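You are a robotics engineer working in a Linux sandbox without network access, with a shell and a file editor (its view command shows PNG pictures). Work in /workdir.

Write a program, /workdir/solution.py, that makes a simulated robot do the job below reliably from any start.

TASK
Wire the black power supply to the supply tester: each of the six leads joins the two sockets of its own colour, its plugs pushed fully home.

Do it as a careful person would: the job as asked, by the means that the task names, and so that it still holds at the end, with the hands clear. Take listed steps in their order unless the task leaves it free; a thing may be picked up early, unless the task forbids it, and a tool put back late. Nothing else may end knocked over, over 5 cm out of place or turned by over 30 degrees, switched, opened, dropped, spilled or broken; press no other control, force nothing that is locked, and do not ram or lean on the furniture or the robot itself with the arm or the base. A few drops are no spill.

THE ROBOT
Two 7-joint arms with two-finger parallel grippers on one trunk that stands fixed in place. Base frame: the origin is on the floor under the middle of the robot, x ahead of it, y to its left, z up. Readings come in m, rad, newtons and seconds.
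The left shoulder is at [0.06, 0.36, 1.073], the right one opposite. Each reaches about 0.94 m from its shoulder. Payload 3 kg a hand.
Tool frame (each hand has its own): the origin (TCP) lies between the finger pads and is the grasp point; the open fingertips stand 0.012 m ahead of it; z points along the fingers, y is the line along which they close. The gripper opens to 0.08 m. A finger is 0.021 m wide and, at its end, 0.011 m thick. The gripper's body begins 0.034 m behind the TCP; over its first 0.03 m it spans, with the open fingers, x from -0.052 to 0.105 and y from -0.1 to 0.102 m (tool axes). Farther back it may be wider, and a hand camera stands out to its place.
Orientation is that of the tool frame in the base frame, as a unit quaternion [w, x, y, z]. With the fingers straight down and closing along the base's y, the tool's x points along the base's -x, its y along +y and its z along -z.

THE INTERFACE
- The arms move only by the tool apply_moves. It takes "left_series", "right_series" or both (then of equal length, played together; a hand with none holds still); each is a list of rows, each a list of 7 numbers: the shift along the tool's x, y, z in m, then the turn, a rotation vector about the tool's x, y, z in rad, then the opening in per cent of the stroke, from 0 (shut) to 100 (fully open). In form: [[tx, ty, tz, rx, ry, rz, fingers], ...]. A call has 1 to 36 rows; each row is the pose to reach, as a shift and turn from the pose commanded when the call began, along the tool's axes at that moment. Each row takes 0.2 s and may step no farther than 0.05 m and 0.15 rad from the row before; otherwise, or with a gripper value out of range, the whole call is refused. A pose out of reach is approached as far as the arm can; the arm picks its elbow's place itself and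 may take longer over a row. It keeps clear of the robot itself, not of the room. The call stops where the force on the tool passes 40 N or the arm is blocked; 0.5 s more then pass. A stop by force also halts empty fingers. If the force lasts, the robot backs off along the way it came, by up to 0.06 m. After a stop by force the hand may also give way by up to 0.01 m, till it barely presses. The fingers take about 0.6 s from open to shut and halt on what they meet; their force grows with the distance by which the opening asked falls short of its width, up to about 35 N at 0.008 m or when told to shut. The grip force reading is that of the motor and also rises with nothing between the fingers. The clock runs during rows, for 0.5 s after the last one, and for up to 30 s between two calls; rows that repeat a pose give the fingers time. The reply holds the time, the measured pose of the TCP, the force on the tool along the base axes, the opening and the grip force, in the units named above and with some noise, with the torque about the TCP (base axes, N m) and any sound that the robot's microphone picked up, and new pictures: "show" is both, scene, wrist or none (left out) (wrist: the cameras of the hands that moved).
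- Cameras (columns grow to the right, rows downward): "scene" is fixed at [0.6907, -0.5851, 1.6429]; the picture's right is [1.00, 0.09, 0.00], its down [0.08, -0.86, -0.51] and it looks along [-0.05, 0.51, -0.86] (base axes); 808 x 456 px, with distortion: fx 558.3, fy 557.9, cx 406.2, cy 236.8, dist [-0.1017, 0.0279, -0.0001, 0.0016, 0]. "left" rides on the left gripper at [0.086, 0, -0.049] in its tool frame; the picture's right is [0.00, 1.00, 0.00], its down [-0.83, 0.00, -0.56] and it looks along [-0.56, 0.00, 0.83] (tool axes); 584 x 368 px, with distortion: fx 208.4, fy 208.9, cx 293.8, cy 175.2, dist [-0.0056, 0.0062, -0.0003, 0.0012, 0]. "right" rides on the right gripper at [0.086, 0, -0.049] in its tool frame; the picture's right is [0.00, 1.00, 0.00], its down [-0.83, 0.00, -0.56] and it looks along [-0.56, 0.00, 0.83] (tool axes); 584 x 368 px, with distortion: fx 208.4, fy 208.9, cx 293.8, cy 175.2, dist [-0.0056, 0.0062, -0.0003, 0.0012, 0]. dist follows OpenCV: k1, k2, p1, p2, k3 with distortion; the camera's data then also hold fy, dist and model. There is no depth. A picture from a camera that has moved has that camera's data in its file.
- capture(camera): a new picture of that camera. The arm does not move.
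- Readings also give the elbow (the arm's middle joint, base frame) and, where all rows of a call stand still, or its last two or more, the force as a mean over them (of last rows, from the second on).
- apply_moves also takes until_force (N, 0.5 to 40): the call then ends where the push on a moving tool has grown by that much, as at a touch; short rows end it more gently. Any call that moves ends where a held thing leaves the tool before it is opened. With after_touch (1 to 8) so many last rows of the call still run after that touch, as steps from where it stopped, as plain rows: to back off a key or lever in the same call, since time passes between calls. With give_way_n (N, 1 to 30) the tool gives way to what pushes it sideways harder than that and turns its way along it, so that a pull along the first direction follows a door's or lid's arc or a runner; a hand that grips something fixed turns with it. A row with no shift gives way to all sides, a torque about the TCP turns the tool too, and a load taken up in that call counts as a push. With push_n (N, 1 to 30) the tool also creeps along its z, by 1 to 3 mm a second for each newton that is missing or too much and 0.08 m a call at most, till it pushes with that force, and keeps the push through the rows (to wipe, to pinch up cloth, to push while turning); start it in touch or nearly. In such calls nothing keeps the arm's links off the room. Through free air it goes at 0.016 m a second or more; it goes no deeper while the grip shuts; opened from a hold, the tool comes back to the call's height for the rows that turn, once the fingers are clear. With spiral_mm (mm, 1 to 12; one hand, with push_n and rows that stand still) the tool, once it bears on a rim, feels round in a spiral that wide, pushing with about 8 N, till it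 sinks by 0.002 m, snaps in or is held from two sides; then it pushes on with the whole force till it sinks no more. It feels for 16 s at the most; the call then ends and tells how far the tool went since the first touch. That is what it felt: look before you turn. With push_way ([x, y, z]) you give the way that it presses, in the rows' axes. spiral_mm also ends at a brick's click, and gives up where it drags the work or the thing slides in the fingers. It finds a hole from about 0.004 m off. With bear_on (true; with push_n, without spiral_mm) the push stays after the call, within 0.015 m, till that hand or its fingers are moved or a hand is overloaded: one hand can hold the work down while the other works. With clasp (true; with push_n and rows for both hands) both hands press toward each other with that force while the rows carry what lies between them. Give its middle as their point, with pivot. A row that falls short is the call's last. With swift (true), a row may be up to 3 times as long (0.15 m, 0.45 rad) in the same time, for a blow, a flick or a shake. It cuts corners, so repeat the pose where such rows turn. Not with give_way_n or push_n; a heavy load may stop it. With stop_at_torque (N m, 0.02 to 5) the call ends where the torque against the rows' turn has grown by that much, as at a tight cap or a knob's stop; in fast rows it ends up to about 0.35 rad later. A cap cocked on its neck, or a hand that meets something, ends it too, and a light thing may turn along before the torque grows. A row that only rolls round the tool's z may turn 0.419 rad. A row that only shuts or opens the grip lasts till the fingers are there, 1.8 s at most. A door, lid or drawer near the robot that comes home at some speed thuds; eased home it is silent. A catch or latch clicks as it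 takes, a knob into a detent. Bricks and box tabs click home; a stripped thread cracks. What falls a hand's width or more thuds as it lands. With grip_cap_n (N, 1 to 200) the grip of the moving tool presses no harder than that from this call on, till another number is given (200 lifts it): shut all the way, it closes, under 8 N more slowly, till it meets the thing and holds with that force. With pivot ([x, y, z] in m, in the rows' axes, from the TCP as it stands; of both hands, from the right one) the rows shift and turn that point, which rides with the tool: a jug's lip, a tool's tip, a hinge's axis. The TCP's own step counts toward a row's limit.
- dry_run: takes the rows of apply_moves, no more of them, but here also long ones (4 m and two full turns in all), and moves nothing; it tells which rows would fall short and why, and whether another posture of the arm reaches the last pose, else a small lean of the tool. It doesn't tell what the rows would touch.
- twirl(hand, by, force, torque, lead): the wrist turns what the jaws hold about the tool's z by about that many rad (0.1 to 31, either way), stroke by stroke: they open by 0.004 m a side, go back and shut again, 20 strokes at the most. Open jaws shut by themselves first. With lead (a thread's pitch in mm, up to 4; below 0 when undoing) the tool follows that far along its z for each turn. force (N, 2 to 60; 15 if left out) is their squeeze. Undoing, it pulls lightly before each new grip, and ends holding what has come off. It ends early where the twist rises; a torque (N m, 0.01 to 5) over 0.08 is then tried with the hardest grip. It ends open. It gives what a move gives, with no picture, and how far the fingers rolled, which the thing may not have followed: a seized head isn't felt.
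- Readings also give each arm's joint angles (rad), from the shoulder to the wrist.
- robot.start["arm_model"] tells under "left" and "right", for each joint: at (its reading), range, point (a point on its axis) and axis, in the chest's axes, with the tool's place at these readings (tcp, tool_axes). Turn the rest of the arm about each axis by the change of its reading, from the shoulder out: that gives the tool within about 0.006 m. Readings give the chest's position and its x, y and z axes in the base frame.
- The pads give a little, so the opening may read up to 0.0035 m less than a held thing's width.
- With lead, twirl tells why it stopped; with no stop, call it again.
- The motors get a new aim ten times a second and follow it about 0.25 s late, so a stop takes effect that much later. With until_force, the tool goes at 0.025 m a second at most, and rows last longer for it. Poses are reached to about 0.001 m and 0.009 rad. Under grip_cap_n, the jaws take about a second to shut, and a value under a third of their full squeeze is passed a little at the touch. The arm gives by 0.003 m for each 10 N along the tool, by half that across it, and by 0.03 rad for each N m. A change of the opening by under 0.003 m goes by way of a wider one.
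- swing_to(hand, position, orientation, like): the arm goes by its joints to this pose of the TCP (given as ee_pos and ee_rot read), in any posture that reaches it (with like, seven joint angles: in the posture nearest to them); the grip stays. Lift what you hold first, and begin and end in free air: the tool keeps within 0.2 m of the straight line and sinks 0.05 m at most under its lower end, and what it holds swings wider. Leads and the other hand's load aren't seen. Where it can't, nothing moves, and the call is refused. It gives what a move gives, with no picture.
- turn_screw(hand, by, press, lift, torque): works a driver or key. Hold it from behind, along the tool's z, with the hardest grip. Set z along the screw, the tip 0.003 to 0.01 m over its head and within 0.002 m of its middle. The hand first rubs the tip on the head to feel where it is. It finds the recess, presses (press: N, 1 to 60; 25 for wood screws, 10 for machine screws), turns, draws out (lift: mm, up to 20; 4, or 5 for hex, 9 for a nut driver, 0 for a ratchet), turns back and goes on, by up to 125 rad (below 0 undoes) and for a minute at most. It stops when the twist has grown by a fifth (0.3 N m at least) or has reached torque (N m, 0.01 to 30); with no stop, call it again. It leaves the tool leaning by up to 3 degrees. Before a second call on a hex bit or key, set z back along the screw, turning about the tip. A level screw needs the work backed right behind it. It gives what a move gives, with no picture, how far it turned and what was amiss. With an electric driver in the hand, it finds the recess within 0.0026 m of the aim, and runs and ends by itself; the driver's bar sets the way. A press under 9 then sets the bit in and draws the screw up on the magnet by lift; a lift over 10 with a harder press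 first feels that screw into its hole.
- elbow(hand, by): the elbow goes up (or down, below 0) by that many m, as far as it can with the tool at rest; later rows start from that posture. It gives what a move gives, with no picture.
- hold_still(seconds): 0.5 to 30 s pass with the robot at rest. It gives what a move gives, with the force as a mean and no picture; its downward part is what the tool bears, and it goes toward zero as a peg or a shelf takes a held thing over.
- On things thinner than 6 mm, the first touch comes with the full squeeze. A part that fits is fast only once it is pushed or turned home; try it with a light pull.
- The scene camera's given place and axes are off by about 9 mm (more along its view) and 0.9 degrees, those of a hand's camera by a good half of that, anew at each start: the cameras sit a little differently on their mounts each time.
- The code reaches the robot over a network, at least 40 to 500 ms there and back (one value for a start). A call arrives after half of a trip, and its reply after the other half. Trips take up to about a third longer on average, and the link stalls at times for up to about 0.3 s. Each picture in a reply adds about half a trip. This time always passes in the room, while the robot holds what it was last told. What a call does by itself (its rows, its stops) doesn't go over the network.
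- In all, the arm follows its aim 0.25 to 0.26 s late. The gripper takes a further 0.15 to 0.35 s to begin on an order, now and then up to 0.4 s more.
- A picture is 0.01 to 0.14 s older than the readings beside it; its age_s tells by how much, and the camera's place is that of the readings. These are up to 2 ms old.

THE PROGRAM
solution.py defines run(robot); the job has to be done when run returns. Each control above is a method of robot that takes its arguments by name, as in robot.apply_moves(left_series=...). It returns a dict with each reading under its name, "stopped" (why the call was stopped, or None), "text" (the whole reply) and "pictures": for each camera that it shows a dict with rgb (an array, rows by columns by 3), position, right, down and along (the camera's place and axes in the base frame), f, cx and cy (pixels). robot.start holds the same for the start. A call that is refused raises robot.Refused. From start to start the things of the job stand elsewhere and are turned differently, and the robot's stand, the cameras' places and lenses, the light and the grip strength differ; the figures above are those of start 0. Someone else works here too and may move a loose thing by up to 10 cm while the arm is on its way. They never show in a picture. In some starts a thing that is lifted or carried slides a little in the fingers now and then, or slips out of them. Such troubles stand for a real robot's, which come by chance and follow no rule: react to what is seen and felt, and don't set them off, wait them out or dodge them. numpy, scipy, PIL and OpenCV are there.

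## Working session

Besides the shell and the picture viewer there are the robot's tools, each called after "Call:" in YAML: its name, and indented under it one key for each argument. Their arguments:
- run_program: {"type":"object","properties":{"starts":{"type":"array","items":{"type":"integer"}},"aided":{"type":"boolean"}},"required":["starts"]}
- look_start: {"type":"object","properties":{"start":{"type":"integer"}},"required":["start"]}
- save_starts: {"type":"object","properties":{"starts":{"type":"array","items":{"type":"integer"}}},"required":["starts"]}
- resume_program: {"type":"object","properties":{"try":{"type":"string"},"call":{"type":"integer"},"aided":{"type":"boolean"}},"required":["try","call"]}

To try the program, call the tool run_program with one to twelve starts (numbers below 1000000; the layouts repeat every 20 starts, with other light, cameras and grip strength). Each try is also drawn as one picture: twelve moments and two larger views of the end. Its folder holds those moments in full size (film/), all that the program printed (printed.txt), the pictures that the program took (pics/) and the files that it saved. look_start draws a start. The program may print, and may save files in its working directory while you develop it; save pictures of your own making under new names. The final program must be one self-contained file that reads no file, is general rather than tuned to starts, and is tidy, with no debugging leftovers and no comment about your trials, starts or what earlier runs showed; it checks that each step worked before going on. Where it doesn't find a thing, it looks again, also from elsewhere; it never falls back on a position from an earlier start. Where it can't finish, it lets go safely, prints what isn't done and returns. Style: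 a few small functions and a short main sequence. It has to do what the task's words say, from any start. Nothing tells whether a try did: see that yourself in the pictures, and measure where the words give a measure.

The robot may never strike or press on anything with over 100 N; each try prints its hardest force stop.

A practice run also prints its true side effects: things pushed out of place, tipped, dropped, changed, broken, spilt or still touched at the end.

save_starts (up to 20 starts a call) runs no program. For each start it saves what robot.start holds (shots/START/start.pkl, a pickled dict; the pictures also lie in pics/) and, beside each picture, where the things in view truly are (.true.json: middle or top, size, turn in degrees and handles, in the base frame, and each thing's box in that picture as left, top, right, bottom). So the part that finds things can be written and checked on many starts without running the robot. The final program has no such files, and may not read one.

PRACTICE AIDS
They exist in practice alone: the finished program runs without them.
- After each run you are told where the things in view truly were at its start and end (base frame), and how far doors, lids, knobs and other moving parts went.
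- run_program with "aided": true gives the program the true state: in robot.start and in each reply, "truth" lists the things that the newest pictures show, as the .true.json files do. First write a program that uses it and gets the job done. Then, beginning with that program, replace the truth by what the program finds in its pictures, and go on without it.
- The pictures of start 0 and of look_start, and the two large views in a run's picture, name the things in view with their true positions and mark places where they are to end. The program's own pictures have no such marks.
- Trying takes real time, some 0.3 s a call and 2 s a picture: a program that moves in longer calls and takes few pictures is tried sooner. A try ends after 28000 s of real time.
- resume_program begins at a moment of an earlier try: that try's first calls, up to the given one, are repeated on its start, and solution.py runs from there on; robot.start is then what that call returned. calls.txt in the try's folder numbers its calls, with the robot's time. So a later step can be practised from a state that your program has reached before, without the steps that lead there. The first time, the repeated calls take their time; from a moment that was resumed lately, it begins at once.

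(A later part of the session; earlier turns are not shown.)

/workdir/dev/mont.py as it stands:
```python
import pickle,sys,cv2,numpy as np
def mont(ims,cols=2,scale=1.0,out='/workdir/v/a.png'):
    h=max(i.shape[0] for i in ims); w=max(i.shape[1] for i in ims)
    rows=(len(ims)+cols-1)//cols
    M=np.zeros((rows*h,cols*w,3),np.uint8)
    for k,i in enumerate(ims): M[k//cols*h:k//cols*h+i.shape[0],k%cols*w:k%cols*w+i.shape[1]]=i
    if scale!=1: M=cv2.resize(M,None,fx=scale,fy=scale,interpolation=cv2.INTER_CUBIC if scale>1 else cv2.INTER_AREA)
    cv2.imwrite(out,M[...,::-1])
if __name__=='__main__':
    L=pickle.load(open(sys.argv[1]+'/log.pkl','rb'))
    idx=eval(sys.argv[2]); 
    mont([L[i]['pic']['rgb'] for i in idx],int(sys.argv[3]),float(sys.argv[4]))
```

```bash
cd /workdir; cat src/j_plan.py src/k_steps.py
```

```text
# ---------------------------------------------------------------- choosing the next move

Carry = collections.namedtuple("Carry", "cost end device grip detour")
Haul = collections.namedtuple("Haul", "cost end k opening route shape")
TOLL, HOOKED = 0.08, 0.2  # the cost of one more haul, and of pulling at a lead that is caught under another
DETOURS = np.linspace(-0.28, -0.1, 7)[:, None] + 1j * np.linspace(-0.2, 0.32, 14)  # places that a carry may go by
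HEADWAY = np.linspace(0, 1, Rod.STEPS + 1)


def carry_ways(bench, nodes, socket, vias):
    """The places and turns that the plug at the head of each row of nodes goes through to a socket, by way of a place."""
    approach = bench.flat(carry(socket, ((-0.1, 0, 0), (NOSE - Rod.LINK, 0, 0))))
    corners = np.c_[nodes[:, 1], vias, np.tile(approach, (len(vias), 1))]
    lengths = np.c_[0 * vias.real, np.cumsum(np.abs(np.diff(corners)) + 0.01, 1)]
    turn = heading_of(bench.local(socket)) - np.angle(nodes[:, 0] - nodes[:, 1])
    ways = np.array([np.interp(HEADWAY * length[-1], length, row) for length, row in zip(lengths, corners)])
    return ways, turn[:, None] * np.minimum(1, HEADWAY * lengths[:, 3:] / lengths[:, 2:3])


def foresee_carries(lead, end, socket, shapes, vias):
    """The cost of carrying an end's plug from each of the shapes to a socket, and the shape that it leaves."""
    ways, turns = carry_ways(lead.bench, lead.along(end, shapes), socket, vias)
    history = lead.rod.drag(shapes, np.full(len(vias), lead.node(end, 2)), ways, turns, np.full(len(vias), 0.1), let_go=False)
    cost = 0.06 * (np.abs(np.diff(ways)).sum(1) - np.abs(ways[:, -1] - ways[:, 0])) + lead.wear(history, end)
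    return cost + sum(lead.hardship(twin, history[-1]) for twin in lead.ends if twin is not end), history[-1]


def carry_options(crew, lead, tried):
    """For each plug that can be picked up where it lies, the best ways to each free socket of its colour."""
    bench, options = lead.bench, []
    for end, device in itertools.product(lead.ends, bench.missing(lead.colour)):
        grips, socket = plug_grips(lead.scene, end), bench.socket(device, lead.colour)
        tries = sum(distance(end.plug, other) < 0.012 for other in tried) if grips else 0
        grips = (grip for grip in grips[tries:] + grips[:tries] if crew.plan(carry_route(bench, end.plug, socket, grip[0])))
        for grip in itertools.islice(grips, 1):
            vias = DETOURS if len(lead.ends) == 2 else np.array([[bench.flat(carry(socket, (-0.1, 0, 0)))]])
            shapes = np.tile(lead.rod.shape, (vias.size, 1))
            costs = averaged(functools.partial(foresee_carries, lead, end, socket), shapes, vias.ravel())[0]
            ways = carry_ways(bench, lead.along(end, shapes), socket, vias.ravel())[0]
            costs += HOOKED * (lead.read(lead.cover_gap, ways).min(1) < 0.012)
            costs = ndimage.gaussian_filter(costs.reshape(vias.shape), 0.5, mode="nearest").ravel() + lead.curl(end, device) + 0.1 * tries ** 2
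            options += [Carry(costs[n], end, device, grip, [detour_pose(bench, end.plug, socket, vias.flat[n], grip[0])])
                        for n in np.argsort(costs)[:20:3]]
    return sorted(options, key=lambda option: option.cost)


def detour_pose(bench, plug, socket, via, tilt):
    plug, goal = bench.local(plug), bench.flat(carry(socket, (-0.1, 0, 0)))
    done, left = abs(via - complex(*plug[:2, 3])) + 0.01, abs(goal - via) + 0.01
    return bench.frame @ level((via.real, via.imag, CARRY), heading_of(plug) * left / (done + left)) @ lean(tilt)


def find_holds(crew, lead):
    """The pinches on a lead's cable that an arm reaches, as (cost, end, point of its trail, tool, opening)."""
    holds = [(cost, end, k, tool, opening) for end in lead.ends for k in range(7, len(end.trail) - 2) if k <= SHORT or k % 2
             for cost, tool, opening in sorted(itertools.islice(cable_holds(lead.scene, end, k), 6), key=lambda hold: hold[0])[:4]]
    return list(itertools.compress(holds, crew.reachable([hold[3] for hold in holds])))


class Hauls:
    """A search for where to take a lead by a hold on its cable; stuck names the ends that cannot be picked up."""

    def __init__(self, lead, holds, stuck, tried):
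        self.lead, self.holds, self.stuck, self.tried, bench = lead, holds, stuck, tried, lead.bench
        costs, ends, ks, tools, _ = zip(*self.holds)
        self.ks, self.spots = np.array(ks), bench.flat([tool[:3, 3] for tool in tools])
        self.nodes = np.array([lead.node(end, k) for end, k in zip(ends, ks)])
        self.headings = np.array([heading_of(bench.local(tool @ lean(0))) for tool in tools])
        fingers = grid((-0.008, 0.008), (-0.012, 0.012), (FINGER_TIP,))
        self.hands = np.array([carry(bench.local(tool), np.r_[lead.UNDERSIDE, fingers]) - (*bench.local(tool)[:2, 3], tip_height(bench, tool) - 0.004)
                               for tool in tools])
        self.tolls = TOLL + np.array(costs) + sum(0.12 * ramp(np.abs(self.spots - bench.flat(other[:3, 3])), 0.01, 0.04) for other in tried)
        self.plugs = np.array([bench.flat(end.trail[2]) for end in ends])
        self.twins = np.array([lead.along(end, lead.rod.shape)[-2] for end in ends])

    def allowed(self, holds, goals, turns):
        """Which hauls stay over the bench, within the wrist's range and within the tether of a seated end."""
        lead = self.lead
        fine = (lead.scene.inland(goals) > 0.01) & (goals.real < -0.05) & (np.abs(self.headings[holds] + turns) < 2.0)
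        for socket in lead.bench.seated(lead.colour):
            fine &= np.abs(goals - lead.bench.flat(carry(socket, (-0.06, 0, 0)))) < LEAD - self.ks[holds] * STEP - 0.095
        return fine & (np.abs(turns) < 2.2)

    def foresee(self, holds, goals, turns):
        """For each haul its own cost, the cost of the plugs' last places, its height and the shape it leaves."""
        lead, spots = self.lead, self.spots[holds, None]
        ways, angles = spots + HEADWAY * (goals[:, None] - spots), HEADWAY * turns[:, None]
        borne = ways + (self.plugs[holds, None] - spots) * np.exp(1j * angles) * (self.ks[holds, None] <= SHORT)
        lifts = np.maximum(0.012, lead.read(lead.fence, np.c_[ways, borne][:, 2:]).max(1) + 0.006)
        nearest = np.abs(borne - self.twins[holds, None]).min(1)
        lifts = np.maximum(lifts, 0.03 * (nearest < np.minimum(0.03, np.abs(borne[:, 0] - self.twins[holds]) - 0.005)))
        history = lead.rod.drag(np.tile(lead.rod.shape, (len(holds), 1)), self.nodes[holds], ways, angles, lifts, let_go=True)
        before, after = (lead.rod.nodes(history[step]) for step in (Rod.STEPS - 1, -1))
        cost = self.tolls[holds] + 0.04 * np.abs(goals - spots[:, 0]) + 0.01 * turns ** 2 + 0.5 * lifts + lead.wear(history)
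        cost += np.abs(after - before).max(1) + 0.2 * ramp(np.abs(history[Rod.STEPS - 1] @ Rod.BENDS.T - lead.rod.rests[0]).max(1), 0.8, 0.3)
        cost += 0.2 * lead.cramped(goals, np.exp(1j * turns), self.hands[holds]) + 0.04 * ramp(lead.read(lead.gap, goals), 0.01, 0.03)
        cost += 3 * HOOKED * (lead.read(lead.cover_gap, ways[:, 1:]).min(1) < 0.008)
        cost += HOOKED * ramp(np.where(self.caught(holds), lead.read(lead.cover_gap, after), 1).min(1), 0.006, 0.02)
        return cost, np.transpose([self.hardship(end, history[-1]) for end in lead.ends]), lifts, history[-1]

    def caught(self, holds):
        """For each hold, the nodes that lie beyond a place where another lead passes over this one."""
        covered = np.zeros(Rod.LINKS + 1, int)
        for end in self.lead.ends:
            covered[self.lead.node(end, np.flatnonzero(end.covered)).astype(int)] = 1
        count, held = np.cumsum(covered), self.nodes[holds, None].astype(int)
        return np.where(Rod.NODES > held, count > count[held], count - covered < count[held])

    def hardship(self, end, shapes):
        """A plug's hardship, raised wherever it has been tried in vain."""
        lead = self.lead
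        nodes = lead.along(end, shapes)
        cost = lead.hardship(end, shapes) + sum(0.03 * ramp(np.abs(nodes[:, 0] - lead.bench.flat(other[:3, 3])), 0.01, 0.03) for other in self.tried)
        moved = np.abs(nodes - lead.along(end, lead.rod.shape))[:, (0, 3)].max(1)
        wanted = min(0.04 + 0.01 * len(self.tried), 0.1)
        return 2 * (cost + 0.15 * (end.first in self.stuck) * ramp(moved, 0.4 * wanted, wanted))

    def search(self):
        """Hauls tried at random, then again and again near the best: rows of hold, x, y and turn."""
        random, found = np.random.default_rng(len(self.tried)), []
        rows = random.uniform((0, -0.3, -0.3, -2.2), (len(self.holds), -0.05, 0.36, 2.2), (6000, 4))
        rows[::2, 1:3] = (self.spots[rows[::2, 0].astype(int), None].view(float) + random.normal(0, 0.06, (3000, 2)))
        rows[::2, 3] *= 0.4
        for count, blur in ((600, 1), (240, 0.7), (200, 0.4), (160, 0)):
            rows = rows[self.allowed(*self.unpack(rows))][:count]
            costs, hardships = averaged(self.foresee, *self.unpack(rows))[:2]
            found.append((rows, costs + hardships.min(1) + 0.15 * hardships.max(1) * (len(self.lead.ends) - 1)))
            rows, costs = map(np.concatenate, zip(*found))
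            best = rows[self.distinct(rows, np.argsort(costs), 45)]
            rows = np.tile(best[:20], (40, 1))
            rows += blur * random.normal(0, (1.5, 0.025, 0.025, 0.3), rows.shape)
            rows[:, 0] = np.clip(rows[:, 0], 0, len(self.holds) - 1)
        return best

    def unpack(self, rows):
        return rows[:, 0].astype(int), rows[:, 1] + 1j * rows[:, 2], rows[:, 3]

    def distinct(self, rows, order, count):
        """The first rows in an order that differ from each other."""
        keys = np.round(np.c_[rows[:, 0].astype(int), rows[:, 1:] / (0.03, 0.03, 0.4)])[order]
        return order[np.sort(np.unique(keys, axis=0, return_index=True)[1])[:count]]

    def options(self):
        """The most promising hauls, each costed with the carry that is to follow it."""
        lead, options = self.lead, []
        hauls, vias = self.unpack(self.search()), np.array([-0.1 - 0.08j, -0.24 - 0.05j, -0.12 + 0.15j, -0.24 + 0.2j])
        costs, hardships, lifts, shapes = averaged(self.foresee, *hauls)
        outcomes = lead.rod.nodes(shapes).reshape(len(costs), len(Rod.GUESSES), -1)
        costs += np.abs(outcomes - outcomes[:, :1]).max((1, 2))
        for n, end in enumerate(lead.ends if len(lead.ends) == 2 else ()):
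            rows = np.tile(shapes, (len(vias), 1)), np.repeat(vias, len(shapes))
            later = [lead.curl(end, device) + foresee_carries(lead, end, lead.bench.socket(device, lead.colour), *rows)[0] for device in DEVICES]
            hardships[:, n] += np.reshape(later, (-1, len(costs), len(Rod.GUESSES))).min(0).mean(1)
        for hold, goal, turn, cost, lift, shape in zip(*hauls, costs + hardships.min(1), lifts, shapes[::len(Rod.GUESSES)]):
            _, end, k, tool, opening = self.holds[hold]
            last = lead.bench.frame @ level((goal.real, goal.imag, tool[2, 3] - lead.bench.height), turn) @ pose(turn=vector_of(lead.bench.local(tool))[3:])
            route = [shift(z=max(0.0, lift - tip_height(lead.bench, point))) @ point for point in (tool, last)]
            options.append(Haul(cost, end, k, opening, [tool, *route, shift(z=0.003 - tip_height(lead.bench, last)) @ last], shape))
        return options


def unhindered(lead, haul):
    """Whether the hand stays clear of everything on a haul."""
    scene, bench, own = lead.scene, lead.bench, lead.scene.own(lead.colour)
    sweep = path(*haul.route[1:3], 0.02, 0.3) + [shift(z=0.008) @ haul.route[-1]]
    return all(bench.clearance(tool, 0.016) > 0.004 and scene.leeway(tool, ~own, firm=True).min() > FINGER_THICK
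               and not scene.crushes(tool, own) for tool in sweep)


def leads_on(crew, lead, haul):
    """Whether an arm could carry a plug to its socket from where a haul leaves it."""
    bench = lead.bench
    for end, device in itertools.product(lead.ends, bench.missing(lead.colour)):
        nose, neck = lead.along(end, haul.shape)[:2]
        plug = bench.frame @ level((nose.real, nose.imag, THICK / 2), np.angle(nose - neck)) @ shift(-NOSE)
        if crew.plan(carry_route(bench, plug, bench.socket(device, lead.colour), 30)):
            return True
    return False


def moves(crew, lead, tried):
    """The carries and hauls that would bring a lead nearer to home, the cheapest first."""
    carries = carry_options(crew, lead, tried)
    toll = TOLL + 0.02 * len(tried)
    yield from (option for option in carries if option.cost < toll + 0.05)
    carries, last_resorts = [option for option in carries if option.cost >= toll + 0.05], []
    holds, stuck = find_holds(crew, lead), {True, False} - {option.end.first for option in carries}
    hauls = Hauls(lead, holds, stuck, tried).options() if holds else []
    for option in sorted(carries + [haul._replace(cost=haul.cost + toll - TOLL) for haul in hauls], key=lambda option: option.cost):
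        if isinstance(option, Carry):
            yield option
        elif unhindered(lead, option):
            if leads_on(crew, lead, option):
                yield option
            else:
                last_resorts.append(option)
    yield from last_resorts


# ---------------------------------------------------------------- steps

def survey(crew, middle):
    """Look at the bench from all round a spot on it, and bring what is known up to date."""
    bench = crew.bench
    for y, size in sorted(grid(np.arange(-0.1, 0.21, 0.05), (1, 0.7)), key=lambda tour: abs(tour[0] - middle) - 0.2 * tour[1]):
        poses = [bench.frame @ shift(x, y + size * side, 0.2) @ lean(tilt) for x, side, tilt in TOUR]
        arm = crew.approach(poses)
        if arm:
            break
    else:
        raise Setback("no arm can look over the bench")
    views = [arm.look(goal) for goal in poses]
    note("SURVEY", middle, y, size, arm.side)
    for view in views[2:4]:
        bench.find_tray(view)
    for device in DEVICES:
        bench.track(views[1], device)
    bench.check_seated(views)
    return Scene(bench, views)


def pinch(arm, tool, opening, tolerance):
    """Lower the fingers to within a tolerance of a grasp and shut them; returns the width."""
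    arm.opening = opening
    over = shift(z=0.022) @ tool
    arm.go(raised(over, arm.aim[2, 3]), rest=1)
    arm.go(over, until_force=5)
    arm.settle(over)
    goal = shift(z=-0.022) @ arm.aim
    free = arm.move(goal, stride=0.003, until_force=7)
    short = arm.pose[2, 3] - tool[2, 3]
    note("pinch", opening, free, vector_of(between(tool, arm.pose))[:3], arm.pose[2, 3], arm.reading("ft_force"))
    if short > tolerance:
        raise Setback("the fingers came down on something")
    if not free:
        arm.go(shift(z=max(0.0, short - 0.002)) @ goal)
    return arm.grip(0)


def release(arm, margin, *way_out):
    arm.grip(float(arm.reading("width")) + 2 * margin)
    arm.move(*way_out)


def let_go(arm, bench):
    """Open the fingers a little, rise off the bench, and open them wide so that no cable stays between them."""
    release(arm, 0.005, shift(z=0.02) @ arm.aim)
    arm.grip(max(arm.opening, 0.035))
    arm.move(raised(arm.aim, bench.height + SAFE))


def lay_down(arm, bench, tool):
    """Lower what the fingers hold to a pose of the tool, as far as it goes freely, and let go."""
    if not arm.move(tool, until_force=4):
        arm.move(shift(z=tool[2, 3] - arm.aim[2, 3]) @ arm.aim, until_force=4)
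    let_go(arm, bench)


def haul(crew, move, tried):
    """Move a lead by its cable; tells whether an arm could reach it."""
    bench, (_, end, k, opening, route, _) = crew.bench, move
    arm = crew.approach([raised(route[0], bench.height + CARRY)] + route)
    if not arm:
        return False
    note("HAUL", end.colour, k, move.cost, vector_of(bench.local(route[0] @ lean(0)))[[0, 1, 5]].round(3), "to", vector_of(bench.local(route[-1] @ lean(0)))[[0, 1, 5]].round(3), "lift", tip_height(bench, route[2]))
    plan_note(move)
    tried.append(pose(end.trail[k]))
    view = arm.look()
    if sample(np.uint8(grown(view.mask(end.colour), 4)), view.project(end.trail[k - 1:k + 2])).sum() < 2:
        raise Setback(f"the {end.colour} cable is no longer where it was")
    width = pinch(arm, route[0], opening, 0.007)
    note("  width", width)
    if not 0.001 < width < 0.0075:
        let_go(arm, bench)
        raise Setback(f"the fingers missed the {end.colour} cable")
    free = arm.move(*route[1:-1], until_force=4)
    note("  hauled", free, arm.reading("ft_force"), arm.reading("width"))
    lay_down(arm, bench, route[-1] if free else shift(z=route[-1][2, 3] - arm.aim[2, 3]) @ arm.aim)
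    return True


def pick(arm, bench, end, tilt, aside, opening):
    """Take hold of a plug from above it; returns the plug's pose in the hand."""
    colour = end.colour
    plugs = [plug for plug, _ in bench.loose_plugs(arm.look(), colour)]
    plug = min(plugs, key=lambda other: distance(other, end.plug), default=None)
    if plug is None or distance(plug, end.plug) > 0.007 or abs(heading_of(between(end.plug, plug))) > 0.25:
        raise Setback(f"the {colour} plug is not where it was")
    width = pinch(arm, plug @ grip_on(tilt) @ aside, opening, 0.008)
    note("  width", width, WIDTH[colour])
    if not -0.003 < width - WIDTH[colour] < 0.0005:
        let_go(arm, bench)
        raise Setback(f"the fingers closed to {width:.4f} m on the {colour} plug")
    held = between(arm.pose, plug)
    return shift(held[0, 3], 0, held[2, 3]) @ np.linalg.inv(lean(tilt))


def check_hold(view, colour, held, tolerance):
    """The plug's pose in the hand; the picture overrules the grasp where they differ by over the tolerance."""
    if abs(view.width - WIDTH[colour]) > 0.004:
        raise Setback(f"the {colour} plug slipped out of the fingers")
    plug, share = fit_plug(view, colour, view.tool @ held, (0.003, 0.001, 0.003, 0.01, 0.08, 0.02), reaches=(12, 6, 3, 2))
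    change = vector_of(between(view.tool @ held, plug))
    note("hold", share, (change[:3] * 1000).round(1), np.degrees(change[3:]).round(1), truth_error(colour, view.tool @ held))
    if share < 0.25:
        raise Setback(f"the {colour} plug sits askew in the fingers")
    slide = change[:3] * (1, 0, 1) + (0, 0, 0.0015)
    return held @ pose(slide) if share > 0.5 and np.linalg.norm(slide) > tolerance else held


def push(arm, socket, force, **search):
    """Push along a socket's axis; tells whether the latch snapped."""
    arm.move(arm.aim, rest=3, push_n=force, push_way=(socket[:3, 0] @ arm.aim[:3, :3]).tolist(), **search)
    return "snap" in str(arm.reply.get("heard"))


def push_home(arm, socket, held, search, force):
    """Set the plug before its socket, feel for the opening and push; tells whether it latched."""
    ready = socket @ shift(-NOSE - 0.004) @ np.linalg.inv(held)
    over = pose(-0.004 * socket[:3, 0]) @ ready
    arm.go(raised(over, arm.aim[2, 3]), over, until_force=6)
    arm.go(ready)
    arm.settle(ready)
    note("ready", vector_of(between(socket, arm.pose @ held)), arm.reading("ft_force"))
    latched = push(arm, socket, force, spiral_mm=search)
    note("pushed", latched, vector_of(between(socket, arm.pose @ held)), arm.reading("ft_force"))
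    if not latched and between(socket, arm.pose @ held)[0, 3] > -0.0065:
        arm.move(pose(0.011 * socket[:3, 0]) @ arm.aim, rest=1)
        latched = "snap" in str(arm.reply.get("heard"))
        note("pushed", latched, vector_of(between(socket, arm.pose @ held)), arm.reading("ft_force"), "again")
        arm.move(pose(-0.002 * socket[:3, 0]) @ arm.pose)
    return latched


def plug_in(arm, bench, device, colour, held):
    """Carry a held plug to its socket, push it home and let go."""
    for tolerance, search in ((0.004, 4), (0.002, 6)):
        sighting = sighting_pose(bench, bench.socket(device, colour))
        view = arm.look(raised(arm.aim, bench.height + CARRY), sighting, until_force=5)
        note("sight", arm.reading("ft_force"), arm.reading("width"))
        held = check_hold(view, colour, held, tolerance)
        if not bench.track(view, device):
            raise Setback(f"the {device}'s sockets cannot be made out")
        socket = bench.socket(device, colour)
        if push_home(arm, socket, held, search, 24 if colour == "white" else 18):
            bench.panels[device] = bench.panels[device] @ shift(between(socket, arm.pose @ held)[0, 3])
            bench.filled.add((device, colour))
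            return release(arm, 0.003, raised(pose(-0.008 * socket[:3, 0]) @ arm.aim, bench.height + SAFE))
        arm.go(pose(-0.025 * socket[:3, 0]) @ arm.aim, stride=0.013)
    raise Setback(f"the {colour} plug does not latch in the {device}")


def put_back(arm, bench, end, held):
    """Return a plug to where it was picked up."""
    if arm.reading("width") < WIDTH[end.colour] - 0.004:
        return let_go(arm, bench)
    tool = shift(z=0.001) @ end.plug @ np.linalg.inv(held)
    arm.move(*(raised(point, bench.height + CARRY) for point in (arm.aim, tool)), until_force=6)
    lay_down(arm, bench, tool)


def connect(crew, move, tried):
    """Pick up a plug and plug it in; tells whether an arm could reach it."""
    bench, (_, end, device, grip, detour) = crew.bench, move
    arm = crew.approach(carry_route(bench, end.plug, bench.socket(device, end.colour), grip[0], detour))
    if not arm:
        return False
    note("PICK", end.colour, device, move.cost, vector_of(bench.local(end.plug))[[0, 1, 5]].round(3), grip[0], grip[2], "via", bench.local(detour[0])[:2, 3].round(3))
    plan_note(move)
    tried.append(end.plug)
    held = pick(arm, bench, end, *grip)
    try:
        arm.go(raised(arm.aim, bench.height + CARRY), *detour, until_force=5)
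        plug_in(arm, bench, device, end.colour, held)
    except TROUBLE:
        put_back(arm, bench, end, held)
        raise
    return True


def advance(crew, scene, colour, tried):
    """Plug in one end of a lead, or else bring it to where one can be picked up."""
    lead = Lead(scene, colour)
    note("ENDS", colour, [(end.first, end.plug is not None, seen_from(crew.bench.frame, end.trail[0])[:2].round(3).tolist(), "".join(".#"[int(c)] for c in end.covered)) for end in lead.ends])
    for move in moves(crew, lead, tried):
        if (connect if isinstance(move, Carry) else haul)(crew, move, tried):
            return
    raise Setback(f"no arm can get at the {colour} lead")


def next_lead(bench, attempts):
    """The lead to work on: the supply's lower row first, and within a row another one after many attempts."""
    open_leads = [colour for colour in COLOURS if bench.missing(colour) and attempts[colour] < 24]
    return min(open_leads, key=lambda colour: (DEVICES["supply"]["sockets"][colour][1], attempts[colour] // 8), default=None)


def wire(crew):
    """Look, act and look again until every plug is home or has had its share of attempts."""
    bench, attempts, tried = crew.bench, collections.Counter(), collections.defaultdict(list)
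    middle, setbacks = 0.25, 0
    while setbacks < 16:
        try:
            scene = survey(crew, 0.6 * middle + 0.08 * np.sin(2 * setbacks))
            colour = next_lead(bench, attempts)
            if colour is None:
                return
            attempts[colour] += 1
            middle = scene.whereabouts(colour)
            advance(crew, scene, colour, tried[colour])
            middle, setbacks = scene.whereabouts(next_lead(bench, attempts) or colour), 0
        except TROUBLE as setback:
            note("SETBACK", setback, "" if isinstance(setback, Setback) else _tb.format_exc()[-500:])
            print(f"Trying again: {setback}.")
            setbacks += 1
            crew.withdraw()


def run(robot):
    try:
        crew = Crew(robot)
    except Setback as setback:
        return print(f"Nothing is wired: {setback}.")
    wire(crew)
    crew.withdraw()
    note("DONE", len(crew.bench.filled), [(colour, crew.bench.missing(colour)) for colour in COLOURS if crew.bench.missing(colour)])
    for colour in COLOURS:
        for device in crew.bench.missing(colour):
            print(f"Not done: the {colour} lead is not plugged into the {device}.")
```

```bash
cd /workdir/dev; cat t30.py; cat lib.py; cat ed.py; cat s; ls ../runs; ls ../runs/019* | head -30; nproc
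```

```text
# true seat errors (mm along, across, up; yaw; pitch) of the seated plugs: last scene, or every change with -a
from lib import *
def meta(run): return [dict(e,pic=None) for f in sorted(glob.glob(f'/workdir/runs/{run}/log*.pkl')) for e in pickle.load(open(f,'rb'))]
def errors(L,S):
    out={}
    for d,c in sorted(S['filled']):
        so=S['panels'][d]@socket_on(d,c); P=[t for i in S['views'][::-1] for t in L[i]['truth'] or [] if t['name']==c+' plug']
        if not P: continue
        t=min(P,key=lambda t:np.linalg.norm(t['centre']-so[:3,3])); e=seen_from(so,t['centre'])*1000
        if np.abs(e).max()<30: out[d[0]+c[0]]=np.array([e[0]+12.5,e[1],e[2],(t['yaw']+90-np.degrees(heading_of(so))+90)%180-90,t['tilt']-90])
    return out
if __name__=='__main__':
  for run in [a for a in sys.argv[1:] if a[0]!='-']:
    L=meta(run); SS=pickle.load(open(f'/workdir/runs/{run}/scenes.pkl','rb')); last={}
    if '-a' in sys.argv:
        for k,S in enumerate(SS):
            E=errors(L,S)
            for n,e in E.items():
                if n in last and (abs(e[3]-last[n][3])>2.5 or abs(e[4]-last[n][4])>2.5):
                    m=SS[k-1].get('move') or {}; print(' ',run[4:],k-1,m.get('kind'),m.get('end',[''])[0],m.get('device',''),n,last[n].round(1),'->',e.round(1))
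            last.update(E)
    else: print(run[9:],' '.join('%s %.1f y%.0f t%.0f|'%(n,e[0],e[3],e[4]) for n,e in errors(L,SS[-1]).items()))
import os,glob,sys,pickle,json,time
sys.path.insert(0,'/workdir/dev')
from mont import mont
exec(compile(''.join(open(f).read() for f in sorted(glob.glob('/workdir/src/[a-z]_*.py'))),'sol','exec'))
PAL=np.array([dict(white=[255,255,255],blue=[40,90,255],green=[0,200,0],red=[255,0,0],yellow=[255,220,0],purple=[170,50,220])[c] for c in COLOURS]+[[90,40,40],[30,30,30]],np.uint8)
def note(*a): print(*a)
def truth_error(*a): return ''
def labimg(v): return PAL[v.labels]
def start(i): return pickle.load(open(f'/workdir/shots/{i}/start.pkl','rb'))
def rpose(r,h):
    return pose(r[h+'_ee_pos'],Rotation.from_quat(np.roll(r[h+'_ee_rot'],-1)).as_rotvec())
def loadlog(run):
    L=[e for f in sorted(glob.glob(f'/workdir/runs/{run}/log*.pkl')) for e in pickle.load(open(f,'rb'))]
    for e in L: e['pic']=dict(e['pic'],rgb=cv2.imdecode(e['pic']['rgb'],1))
    return L
def view_of(e,mount=None): return View(e['pic'],e['mount'] if mount is None else mount,e['tool'],e['width'])
def truth_plugs(truth,colour):
    return [level(t['centre'],np.radians(t['yaw']+90))@shift(0.0125) for t in truth if t['name']==colour+' plug']
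def draw_plug(img,v,colour,plug,k=1,col=(0,255,255)):
    for part in plug_parts(colour):
        h=cv2.convexHull(np.round((v.project(carry(plug,part))*k+(k-1)/2)*16).astype(np.int32))
        cv2.polylines(img,[h],True,col,1,cv2.LINE_AA,4)
class FakeRobot:
    def __init__(s,i): s.start=start(i%20)
def fake_crew(i,tester,supply,filled=()):
    c=Crew(FakeRobot(i)); c.bench.panels=dict(tester=level(tester[:3],tester[3]),supply=level(supply[:3],supply[3])); c.bench.filled=set(filled); return c
np.set_printoptions(suppress=True,linewidth=200,precision=3)
def draw_scene(scene,trails=(),plugs=(),tools=(),k=1000):
    F=scene.bench.frame; pts=seen_from(F,scene.points); col=scene.colours.astype(int)
    im=np.zeros((int(.48*k)+int(.13*k),int(.82*k),3),np.uint8)+40
    px=lambda p:(int((0.41-p[1])*k),int((0.13-p[0])*k))
    o=np.argsort(pts[:,2])
    for p,c in zip(pts[o],col[o]):
        s=0.45+0.55*min(1,p[2]/0.05)
        cv2.circle(im,px(p),1,(PAL[c]*s).tolist(),-1)
        cv2.circle(im,(px(p)[0],int((.6-p[2])*k)),1,PAL[c].tolist(),-1)
    for foot,size in scene.bench.cases():
        c=seen_from(F,carry(foot,np.array([(-.5,-.5,0),(.5,-.5,0),(.5,.5,0),(-.5,.5,0)])*size))
        cv2.polylines(im,[np.array([px(p) for p in c])],True,(150,150,150),1)
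    for t in trails:
        for p in seen_from(F,t): cv2.circle(im,px(p),1,(0,255,255),-1)
        cv2.circle(im,px(seen_from(F,t)[0]),4,(0,255,255),1)
    for colour,plug in plugs:
        for part in plug_parts(colour)[:3]:
            cv2.polylines(im,[cv2.convexHull(np.array([px(p) for p in seen_from(F,carry(plug,part))],np.int32))],True,(255,128,0),1)
    for tool,op in tools:
        for part in finger_parts(op)[::2]:
            cv2.polylines(im,[cv2.convexHull(np.array([px(p) for p in seen_from(F,carry(tool,part))],np.int32))],True,(255,0,255),1)
    return im
def load_scene(run,k,L=None):
    L=L or loadlog(run); S=pickle.load(open(f'/workdir/runs/{run}/scenes.pkl','rb'))[k]
    P=S['panels']; crew=fake_crew(int(run.split('start')[1]),vector_of(P['tester'])[[0,1,2,5]],vector_of(P['supply'])[[0,1,2,5]],S['filled'])
    crew.bench.tray=S['tray']
    return crew,Scene(crew.bench,[view_of(L[i]) for i in S['views']])
def plan_note(*a): pass
def draw_rod(im,z,col,k=1000,th=1):
    cv2.polylines(im,[np.c_[(0.41-z.imag)*k,(0.13-z.real)*k].astype(np.int32)],False,col,th,cv2.LINE_AA)
def draw_plan(crew,lead,move):
    b=crew.bench; rod=lead.rod
    tools=[(move.route[0],move.opening),(move.route[-1],.004)] if isinstance(move,Haul) else []
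    im=draw_scene(lead.scene,[],[(e.colour,e.plug) for e in lead.ends if e.plug is not None],tools)
    cont=cv2.findContours(np.uint8(lead.scene.shore>0),cv2.RETR_EXTERNAL,cv2.CHAIN_APPROX_SIMPLE)[0]
    for c in cont: c=np.r_[c,c[:1]]; draw_rod(im,(c[:,0,1]+1j*c[:,0,0])*.002+complex(*Scene.CORNER),(70,110,90))
    draw_rod(im,rod.nodes(rod.shape),(0,255,255))
    if move is None: return im[90:480,:720]
    if isinstance(move,Haul):
        s=move.shape; draw_rod(im,b.flat([t[:3,3] for t in move.route]),(255,0,255))
    else:
        via=b.flat(move.detour[0][:3,3]); so=b.socket(move.device,lead.colour)
        S=foresee_carries(lead,move.end,so,np.tile(rod.shape,(3,1)),np.full(3,via))[1]; s=S[0]
        for x in S[1:]: draw_rod(im,rod.nodes(x),(255,150,150))
        draw_rod(im,np.r_[b.flat(move.end.plug[:3,3]),via,b.flat(carry(so,(-.1,0,0)))],(255,0,255))
    z=rod.nodes(s); draw_rod(im,z,(255,150,150),th=2); draw_rod(im,z[:3],(255,150,150),th=12); draw_rod(im,z[-3:],(150,150,255),th=12)
    im=im[90:480,:720].copy()
    cv2.putText(im,'%s %s %s %.3f'%(type(move).__name__,lead.colour,getattr(move,'device',''),move.cost),(330,20),0,0.55,(0,255,255),1)
    return im
def edit(f,*pairs):
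    s=open('/workdir/src/'+f).read()
    for a,b in pairs:
        assert s.count(a)==1,(f,a,s.count(a))
        s=s.replace(a,b)
    open('/workdir/src/'+f,'w').write(s)
def between(f,a,b,new):
    s=open('/workdir/src/'+f).read(); i=s.index(a); j=s.index(b,i) if b else len(s)
    open('/workdir/src/'+f,'w').write(s[:i]+new+s[j:])
#!/bin/bash
grep "SCENE\|HAUL\|PICK\|pushed\|SETBACK\|GONE\|pop\|thud\|cpu\|DONE\|CRASH\|hauled False" /workdir/runs/$1/notes.txt | awk '/SCENE/{s=$5; next}{$1="";$2=""; print "s" s, $0}' | sed -E 's/  */ /g; s/([0-9]\.[0-9]{3})[0-9]/\1/g; s/0\./\./g; s/(pushed [A-Za-z]* \[ ?[^ ]* [^ ]* [^ ]*) .*/\1/; s/the (left|right) arm was stopped: stopped in/stop/' | cut -c1-${2:-125} | awk '/pushed True/{printf " OK%s", substr($0,index($0,"True")+4); next}{printf "\n%s",$0}'; echo
002_start0
003_start0
004_start0
005_start0
005_start16
006_start0
007_start0
007_start13
007_start5
007_start8
008_start5
009_start0
009_start2
009_start5
009_start9
010_start0
010_start2
010_start5
010_start9
011_start0
011_start1
011_start13
011_start14
011_start16
011_start18
011_start19
011_start2
011_start3
011_start4
011_start5
011_start7
012_start18
013_start18
014_start18
015_start18
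016_start18
017_start0
017_start11
017_start19
017_start5
017_start6
017_start9
018_start9
019_start0
019_start5
019_start6
019_start8
../runs/019_start0:
calls.txt
film
film.png
log00.pkl
log01.pkl
log02.pkl
notes.txt
pics
printed.txt
scenes.pkl
solution.py

../runs/019_start5:
calls.txt
film
film.png
log00.pkl
log01.pkl
log02.pkl
notes.txt
pics
printed.txt
scenes.pkl
solution.py

../runs/019_start6:
calls.txt
film
film.png
2
```

```bash
cd /workdir/dev; timeout 500 python t30.py -a $(ls ../runs | grep ^019) 2>&1 | cut -c1-260 | tail -40
```

```text
  start0 3 Carry blue supply tw [-0.2  0.3 -0.1 -0.6 -1. ] -> [-4.9  3.1 -0.1 -6.5 -1. ]
  start0 15 Carry red tester ty [-1.2  1.7 -0.1 -0.9  0. ] -> [-2.1  2.6 -0.1 -3.9 -1. ]
  start5 18 Haul purple  sy [-0.1 -0.3 -1.6  1.3  2. ] -> [-1.6 -3.6 -0.6  9.3  0. ]
  start5 20 Haul purple  sy [-1.1 -3.3 -0.6  9.2  0. ] -> [-2.  -3.8 -0.6 12.2  0. ]
  start5 22 Haul purple  sy [-2.  -3.9 -0.6 12.3  0. ] -> [-1.8 -4.  -0.6 16.2  0. ]
  start6 13 Haul blue  sw [ 0.4 -0.5 -0.6 -0.   1. ] -> [-1.9 -1.2 -0.6  6.   0. ]
  start6 23 Carry red tester sr [-0.6 -0.8 -0.6 -0.  -1. ] -> [-0.5 -1.  -0.6  3.   0. ]
```

```bash
cd /workdir; for r in 013 014 015 016; do echo == $r; grep -v "solid\|grips\|travel\|\] plug \|track" runs/${r}_start18/notes.txt | cut -c1-190 | tail -22; done
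```

```text
== 013
[45 480 v-1] STATE after sb -1.7,-1.8,0.5 y3 t0 | sw -1.7,-0.4,0.5 y0 t0 | tb -1.0,-0.2,0.5 y-1 t1 | tw -4.3,2.1,-1.5 y-8 t5
[50 491 v-1] STATE down blue 0.004 [-2.5 -0.2  1.4] sb -1.7,-1.8,0.5 y3 t0 | sw -1.7,-0.4,0.5 y0 t0 | tb -1.0,-0.2,-0.5 y-1 t4 | tw -4.3,2.1,-1.5 y-8 t5
[52 494 v-1] STATE    up sb -1.7,-1.8,0.5 y3 t0 | sw -1.7,-0.4,0.5 y0 t0 | tb -1.7,0.5,-0.5 y-1 t4 | tw -4.3,2.1,-1.5 y-8 t5
[54 498 v-1] STATE down blue 0.007 [-2.1 -0.   5.3] sb -1.7,-1.8,0.5 y3 t0 | sw -1.7,-0.4,0.5 y0 t0 | tb -1.7,0.5,-1.5 y-1 t7 | tw -4.3,2.1,-1.5 y-8 t5
[56 501 v-1] STATE    up sb -1.7,-1.8,0.5 y3 t0 | sw -1.7,-0.4,0.5 y0 t0 | tb -1.7,0.5,-1.5 y-1 t6 | tw -4.3,2.1,-1.5 y-8 t5
[58 505 v-1] STATE down blue 0.010 [-5.4  1.9  7.5] sb -1.7,-1.8,0.5 y3 t0 | sw -1.7,-0.4,0.5 y0 t0 | tb -2.4,-0.2,-3.5 y-1 t12 | tw -4.3,2.1,-1.5 y-8 t5
[60 508 v-1] STATE    up sb -1.7,-1.8,0.5 y3 t0 | sw -1.7,-0.4,0.5 y0 t0 | tb -2.4,-0.2,-1.5 y-1 t7 | tw -4.3,2.1,-1.5 y-8 t5
[62 512 v-1] STATE down blue 0.013 [-3.1 -1.3  9.2] sb -1.7,-1.8,0.5 y3 t0 | sw -1.7,-0.4,0.5 y0 t0 | tb -2.4,-0.2,-4.5 y-1 t17 | tw -4.3,2.1,-1.5 y-8 t5
[64 515 v-1] STATE    up sb -1.7,-1.8,0.5 y3 t0 | sw -1.7,-0.4,0.5 y0 t0 | tb -3.2,0.5,-1.5 y-2 t7 | tw -4.3,2.1,-1.5 y-8 t5
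[66 519 v-1] STATE down blue 0.017 [-6.9 -0.7 13.5] sb -1.7,-1.8,0.5 y3 t0 | sw -1.7,-0.4,0.5 y0 t0 | tb -3.2,0.5,-6.5 y-2 t22 | tw -4.3,2.1,-1.5 y-8 t5
[68 522 v-1] STATE    up sb -1.7,-1.8,0.5 y3 t0 | sw -1.7,-0.4,0.5 y0 t0 | tb -7.4,1.8,-3.5 y-5 t11 | tw -4.3,2.1,-1.5 y-8 t5
[70 526 v-1]    apply_moves None stopped in row 3 (right hand): the force on the tool passed its limit at 40 N (the readings are from after the []
[70 526 v-1] CRASH oach([raised(tool,bench.height+CARRY),tool])
  File "solution.py", line 993, in approach
    ~~~~~~~~~~~^^^^^^^^^^^^^^^^^
    arm.go(*self.route(arm.aim, goal))
    ~~~~~~^^^^^^^^^^^^^^^^^^^^^^^^^^^^
  File "solution.py", line 220, in go
    raise Setback(f"the {self.side} arm was stopped: {self.reply['stopped']}")
<run_path>.Setback: the right arm was stopped: stopped in row 3 (right hand): the force on the tool passed its limit at 40 N (the readings are from after the stop); the commanded pose is now

[70 526 v-1] cpu 0.9872
== 014
[41 465 v0] STATE again sb -1.7,-1.8,0.5 y2 t-1 | sw -1.7,-1.8,0.5 y1 t0 | tb 3.1,-3.1,0.5 y0 t0 | tw -1.0,-0.8,-0.5 y-7 t4
[45 472 v0] STATE after sb -1.7,-1.8,0.5 y2 t-1 | sw -1.7,-1.8,0.5 y1 t0 | tb 2.4,-2.4,0.5 y0 t0 | tw -1.0,-0.8,-0.5 y-7 t4
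[52 484 v1] STATE down blue 0.007 [-0.5 -0.6  2.5] sb -1.7,-1.8,0.5 y3 t-1 | sw -1.7,-1.8,0.5 y1 t0 | tb 2.2,-3.2,-1.5 y0 t6 | tw -0.5,-0.9,-0.5 y-7 t4
[54 487 v1] STATE    up sb -1.7,-1.8,0.5 y3 t-1 | sw -1.7,-1.8,0.5 y1 t0 | tb 2.2,-3.2,-1.5 y0 t5 | tw -0.5,-0.9,-0.5 y-7 t4
[62 501 v1] pinch 0.033 True [ 0.0014 -0.0002  0.0009] 0.7834 [ 0.5  0.5 -0.5]
[64 504 v1] STATE gripped 0.0147 sb -1.7,-1.8,0.5 y3 t-1 | sw -1.7,-1.8,0.5 y1 t0 | tb 2.2,-3.2,-0.5 y-2 t3 | tw -0.5,-0.9,-0.5 y-7 t4
[65 506 v1] REPUSH tester blue False [ 0.0013  0.0026  0.0001 -0.0083 -0.0092  0.0087] [-19.2471  -2.7639   2.4   ]
[66 507 v1] STATE pushed sb -1.7,-1.8,0.5 y3 t-1 | sw -1.7,-1.8,0.5 y1 t0 | tb 2.9,-2.5,-0.5 y-2 t2 | tw -0.5,-0.9,-0.5 y-7 t4
[67 509 v1]    apply_moves None stopped in row 5 (right hand): the force on the tool passed its limit at 43 N (the readings are from after the []
[67 509 v1] AGAIN None [ 0.0015  0.0029  0.0001 -0.0059 -0.0182  0.0043] [-4.9738  1.0206  2.8   ]
[68 510 v1] STATE again sb -1.7,-1.8,0.5 y3 t-1 | sw -1.7,-1.8,0.5 y1 t0 | tb 2.9,-2.5,-0.5 y-1 t2 | tw -0.5,-0.9,-0.5 y-7 t4
[72 516 v1] STATE after sb -1.7,-1.8,0.5 y3 t-1 | sw -1.7,-1.8,0.5 y1 t0 | tb 2.9,-2.5,-0.5 y-1 t2 | tw -0.5,-0.9,-0.5 y-7 t4
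[79 529 v2] STATE down blue 0.012 [-0.3 -0.4  3.6] sb -1.7,-1.8,0.5 y3 t-1 | sw -1.7,-1.8,0.5 y1 t0 | tb 2.3,-3.4,-2.5 y0 t11 | tw -0.4,-1.0,-0.5 y-7 t4
[81 532 v2] STATE    up sb -1.7,-1.8,0.5 y3 t-1 | sw -1.7,-1.8,0.5 y1 t0 | tb 2.3,-3.4,-1.5 y0 t7 | tw -0.4,-1.0,-0.5 y-7 t4
[89 545 v2] pinch 0.033 True [ 0.0005  0.0004 -0.0004] 0.7841 [ 0.1 -0.1 -0.3]
[91 549 v2] STATE gripped 0.0145 sb -1.7,-1.8,0.5 y3 t-1 | sw -1.7,-1.8,0.5 y1 t0 | tb 1.5,-2.7,-1.5 y-2 t5 | tw -0.4,-1.0,-0.5 y-7 t4
[92 551 v2] REPUSH tester blue False [ 0.0011  0.0029 -0.0008 -0.0021 -0.0027  0.0072] [-16.6398  -2.469    4.4   ]
[93 552 v2] STATE pushed sb -1.7,-1.8,0.5 y3 t-1 | sw -1.7,-1.8,0.5 y1 t0 | tb 2.9,-2.6,-0.5 y-1 t4 | tw -0.4,-1.0,-0.5 y-7 t4
[94 555 v2] AGAIN None [ 0.0016  0.0031 -0.0007  0.     -0.013   0.0066] [-36.0414   2.0062   8.2   ]
[95 556 v2] STATE again sb -1.7,-1.8,0.5 y3 t-1 | sw -1.7,-1.8,0.5 y1 t0 | tb 2.9,-2.6,-0.5 y-1 t4 | tw -0.4,-1.0,-0.5 y-7 t4
[99 562 v2] STATE after sb -1.7,-1.8,0.5 y3 t-1 | sw -1.7,-1.8,0.5 y1 t0 | tb 2.3,-3.4,-0.5 y0 t4 | tw -0.4,-1.0,-0.5 y-7 t4
[99 562 v2] cpu 3.6385
== 015
[1 396 v-1] STATE begin sb -1.7,-1.8,0.5 y2 t-1 | sw -1.7,-1.8,0.5 y1 t0 | tb -3.1,-1.0,1.5 y-1 t-3 | tw -6.4,1.4,-1.5 y-7 t6
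[9 412 v0]    apply_moves None stopped in row 7 (right hand): the force on the tool changed by as much as was asked; the commanded pose now l []
[9 412 v0] pinch 0.062 False [ 0.0053  0.0004 -0.008 ] 0.7931 [-0.3  0.   2.1]
[9 412 v0] CRASH Traceback (most recent call last):
  File "solution.py", line 1524, in run
    _run(Spy(robot))
    ~~~~^^^^^^^^^^^^
  File "solution.py", line 1465, in run
    w=pinch(arm,tool,WIDTH[c]+.017,.004); state(arm,bench,'gripped %.4f'%w); t0=arm.pose; log=[]
  File "solution.py", line 1208, in pinch
    raise Setback("the fingers came down on something")
<run_path>.Setback: the fingers came down on something

[9 412 v0] cpu 0.7322
== 016
[30 451 v1] ready [-0.0132  0.0003  0.0005  0.003   0.0015  0.0025] [-0.1  0.6 -0.1]
[31 456 v1]    apply_moves snap stopped in row 4 (right hand): it sank and bears again, or is held from two sides; the commanded pose is now t ['the right tool went since the first touch: [0
[31 456 v1] pushed True [ 0.0041  0.0012  0.0002 -0.0058  0.0015 -0.0064] [ 2.1 -0.6  0.2]
[34 460 v1] STATE again sb -1.7,-1.8,0.5 y3 t-1 | sw -1.7,-1.8,0.5 y1 t0 | tb -1.6,1.8,0.5 y-3 t-1 | tw -1.1,0.7,-1.5 y-1 t5
[36 492 v1] STATE later sb -1.7,-1.8,0.5 y3 t-1 | sw -1.7,-1.8,0.5 y1 t0 | tb -1.6,1.8,0.5 y-3 t-1 | tw -1.1,0.7,-1.5 y-1 t5
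[38 525 v1] STATE later sb -1.7,-1.8,0.5 y3 t-1 | sw -1.7,-1.8,0.5 y1 t0 | tb -1.6,1.8,0.5 y-3 t-1 | tw -1.1,0.7,-1.5 y-1 t5
[49 550 v2] pinch 0.062 True [-0.0001  0.      0.0003] 0.7732 [-1.1 -0.3  0.4]
[51 552 v2] STATE gripped 0.0443 sb -1.2,-1.0,-0.5 y2 t2 | sw -0.6,-0.2,0.5 y1 t0 | tb -1.6,1.8,0.5 y-3 t-1 | tw -1.1,0.7,-0.5 y-1 t5
[60 566 v2] PULL supply white -0.1:3.7 -0.6:3.8 -1.6:4.1 -2.8:4.5 -4.4:4.6 -6.5:4.9 -8.0:4.7 -9.1:4.5 -10.4:4.7
[61 567 v2] STATE pulled sb -9.0,-1.7,-0.5 y4 t2 | sw -11.9,-0.3,0.5 y1 t1 | tb -1.6,1.8,0.5 y-3 t-1 | tw -1.1,0.7,-0.5 y-1 t5
[63 569 v2]    apply_moves None stopped in row 1 (right hand): the force on the tool changed by as much as was asked; the commanded pose now l []
[63 569 v2] CRASH  ~~~~~~~^^^^^^^^^^^^^^^^^^^^^^^^^^^^^^^^^^^
  File "solution.py", line 1329, in plug_in
    view = arm.look(raised(arm.aim, bench.height + CARRY), sighting, until_force=5)
  File "solution.py", line 247, in look
    self.go(*goals, **options)
    ~~~~~~~^^^^^^^^^^^^^^^^^^^
  File "solution.py", line 220, in go
    raise Setback(f"the {self.side} arm was stopped: {self.reply['stopped']}")
<run_path>.Setback: the right arm was stopped: stopped in row 1 (right hand): the force on the tool changed by as much as was asked; the commanded pose now lies on the row's line, as far alo

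[63 569 v2] cpu 1.4392
```

```bash
cd /workdir; awk '/SCENE 3 /,/SCENE 4 /' runs/019_start0/notes.txt | grep -v "solid\|grips\|\] plug " | cut -c1-220; echo; awk '/SCENE 13 /,/SCENE 14 /' runs/019_start6/notes.txt | grep -v "solid\|grips\|\] plug " | cut -c1-220; grep -h "apply_moves" runs/01[1-9]*/notes.txt | sed -E 's/^[^]]*\] *//' | cut -c1-60 | sed -E 's/[0-9.]+/N/g' | sort | uniq -c | sort -rn | head -20
```

```text
[119 330 v33] SCENE 3 6716
[119 330 v33] ENDS blue [(True, True, [-0.038, 0.158], '..........#.....')]
[120 336 v33] travel left False 0.0034 [ 0.4  0.8  0.4  1.5 -0.9  1.2 -0.9]
[120 336 v33] PICK blue supply 0.0055 [-0.046  0.155  0.305] 30 0.024 via [-0.096  0.242]
[127 352 v34] pinch 0.024 True [ 0.0007  0.0027 -0.0007] 0.7571 [0.9 2.8 5.7]
[128 354 v34]   width 0.015 0.016
[131 365 v35] sight [ 0.6 -0.2 -0.9] 0.015
[131 365 v35] hold 0.8421 [-1.  -0.4 -4. ] [-0.1 -1.4 -0.1] err [-0.8  0.3  1. ] 0 tilt 92
[131 365 v35] track supply 92 [-0.0003 -0.0003  0.0017]
[136 379 v35] ready [-0.013  -0.0005  0.0005 -0.0021 -0.0037 -0.0022] [-0.5  0.8 -0.5]
[137 383 v35]    apply_moves snap stopped in row 4 (left hand): it sank and bears again, or is held from two sides; the commanded pose is now th ['the left tool went since the first touch: [0.0063, 0.0048, 0.0003]']
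[137 383 v35] pushed True [ 0.0006 -0.0015  0.0004 -0.0055  0.0134 -0.0047] [-0.4 -0.5  0. ]
[144 400 v35] travel right True 0.0024 [-0.1  0.5  0.5  2.1 -2.6  0.2 -0.7]
[148 411 v36] travel right True 0.0026 [0.2 0.5 0.  2.1 1.4 0.6 0.9]
[150 415 v37] travel right False 0.0012 [0.3 0.5 0.1 2.1 2.4 0.5 0.4]
[152 418 v38] travel right False 0.0042 [0.3 0.2 0.2 2.3 2.  0.2 0.8]
[156 430 v39] travel right True 0.0006 [-0.9  0.5  1.2  2.3 -0.6  0.3 -3.2]
[157 431 v40] mount right 5 [ 0.0038  0.0057 -0.0103  0.0025 -0.005  -0.0049] 0.1877 [array([ 0.7865, -0.0728,  0.7406,  0.7929]), array([0.6125, 0.1049, 0.7406, 0.7856])]
[158 448 v40] travel right False 0.003 [-0.6  0.7  0.9  1.8 -0.6  0.7 -3.4]
[168 464 v45] SURVEY -0.1236 -0.1 1.0 right
[168 464 v45] track supply 68 [ 0.     -0.0002  0.0014]
[168 464 v45] track tester 80 [0.0002 0.     0.0007]
[168 464 v45] SCENE 4 7260

[427 971 v100] SCENE 13 7114
[427 971 v100] ENDS blue [(True, True, [-0.113, 0.054], '....###......')]
[432 991 v100] travel right True 0.0006 [-0.2  0.4  0.5  2.3 -0.4  0.3 -3.1]
[432 991 v100] HAUL blue 10 0.6445 [-0.189  0.055 -0.089] to [-0.159 -0.135 -0.477] lift 0.018
[437 1000 v101]    apply_moves None stopped in row 8 (right hand): the force on the tool changed by as much as was asked; the commanded pose now l []
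[437 1000 v101] pinch 0.014 False [ 0.0018  0.0016 -0.0054] 0.7627 [-0.1  0.1  2.2]
[439 1003 v101]   width 0.0034
[440 1012 v101]   hauled True [-1.4  3.6  0.5] 0.0029
[441 1013 v101]    apply_moves None stopped in row 1 (right hand): the force on the tool changed by as much as was asked; the commanded pose now l []
[451 1033 v101] travel left True 0.0012 [ 0.5  0.3  0.3  2.  -0.5  0.8 -1.4]
[461 1044 v106] SURVEY 0.0384 0.15 1.0 left
[461 1044 v106] track supply 88 [ 0.0002 -0.0001  0.0001]
[461 1044 v106] track tester 43 [ 0.0002 -0.0001 -0.0008]
[461 1044 v106] SCENE 14 7504
    158 apply_moves snap stopped in row N (right hand): it sank and 
    143 apply_moves None stopped in row N (right hand): the force on
     65 apply_moves snap stopped in row N (left hand): it sank and b
     41 apply_moves None stopped in row N (left hand): the force on 
     12 apply_moves None stopped in row N (right hand): it sank and 
      9 apply_moves None stopped in row N (left hand): it sank and b
      5 apply_moves thud None []
      5 apply_moves None stopped in row N (right hand): the held thi
      2 apply_moves snap stopped in row N (right hand): the force on
      2 apply_moves snap None []
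      2 apply_moves pop None []
      2 apply_moves None stopped in row N (right hand): the force o
      1 apply_moves thud, thud None []
      1 apply_moves pop, pop None []
      1 apply_moves None stopped in row N (left hand): the held thin
      1 apply_moves None stopped in row N (left hand): the force on
      1 apply_moves None stopped in row N (left hand): the arm was 
```

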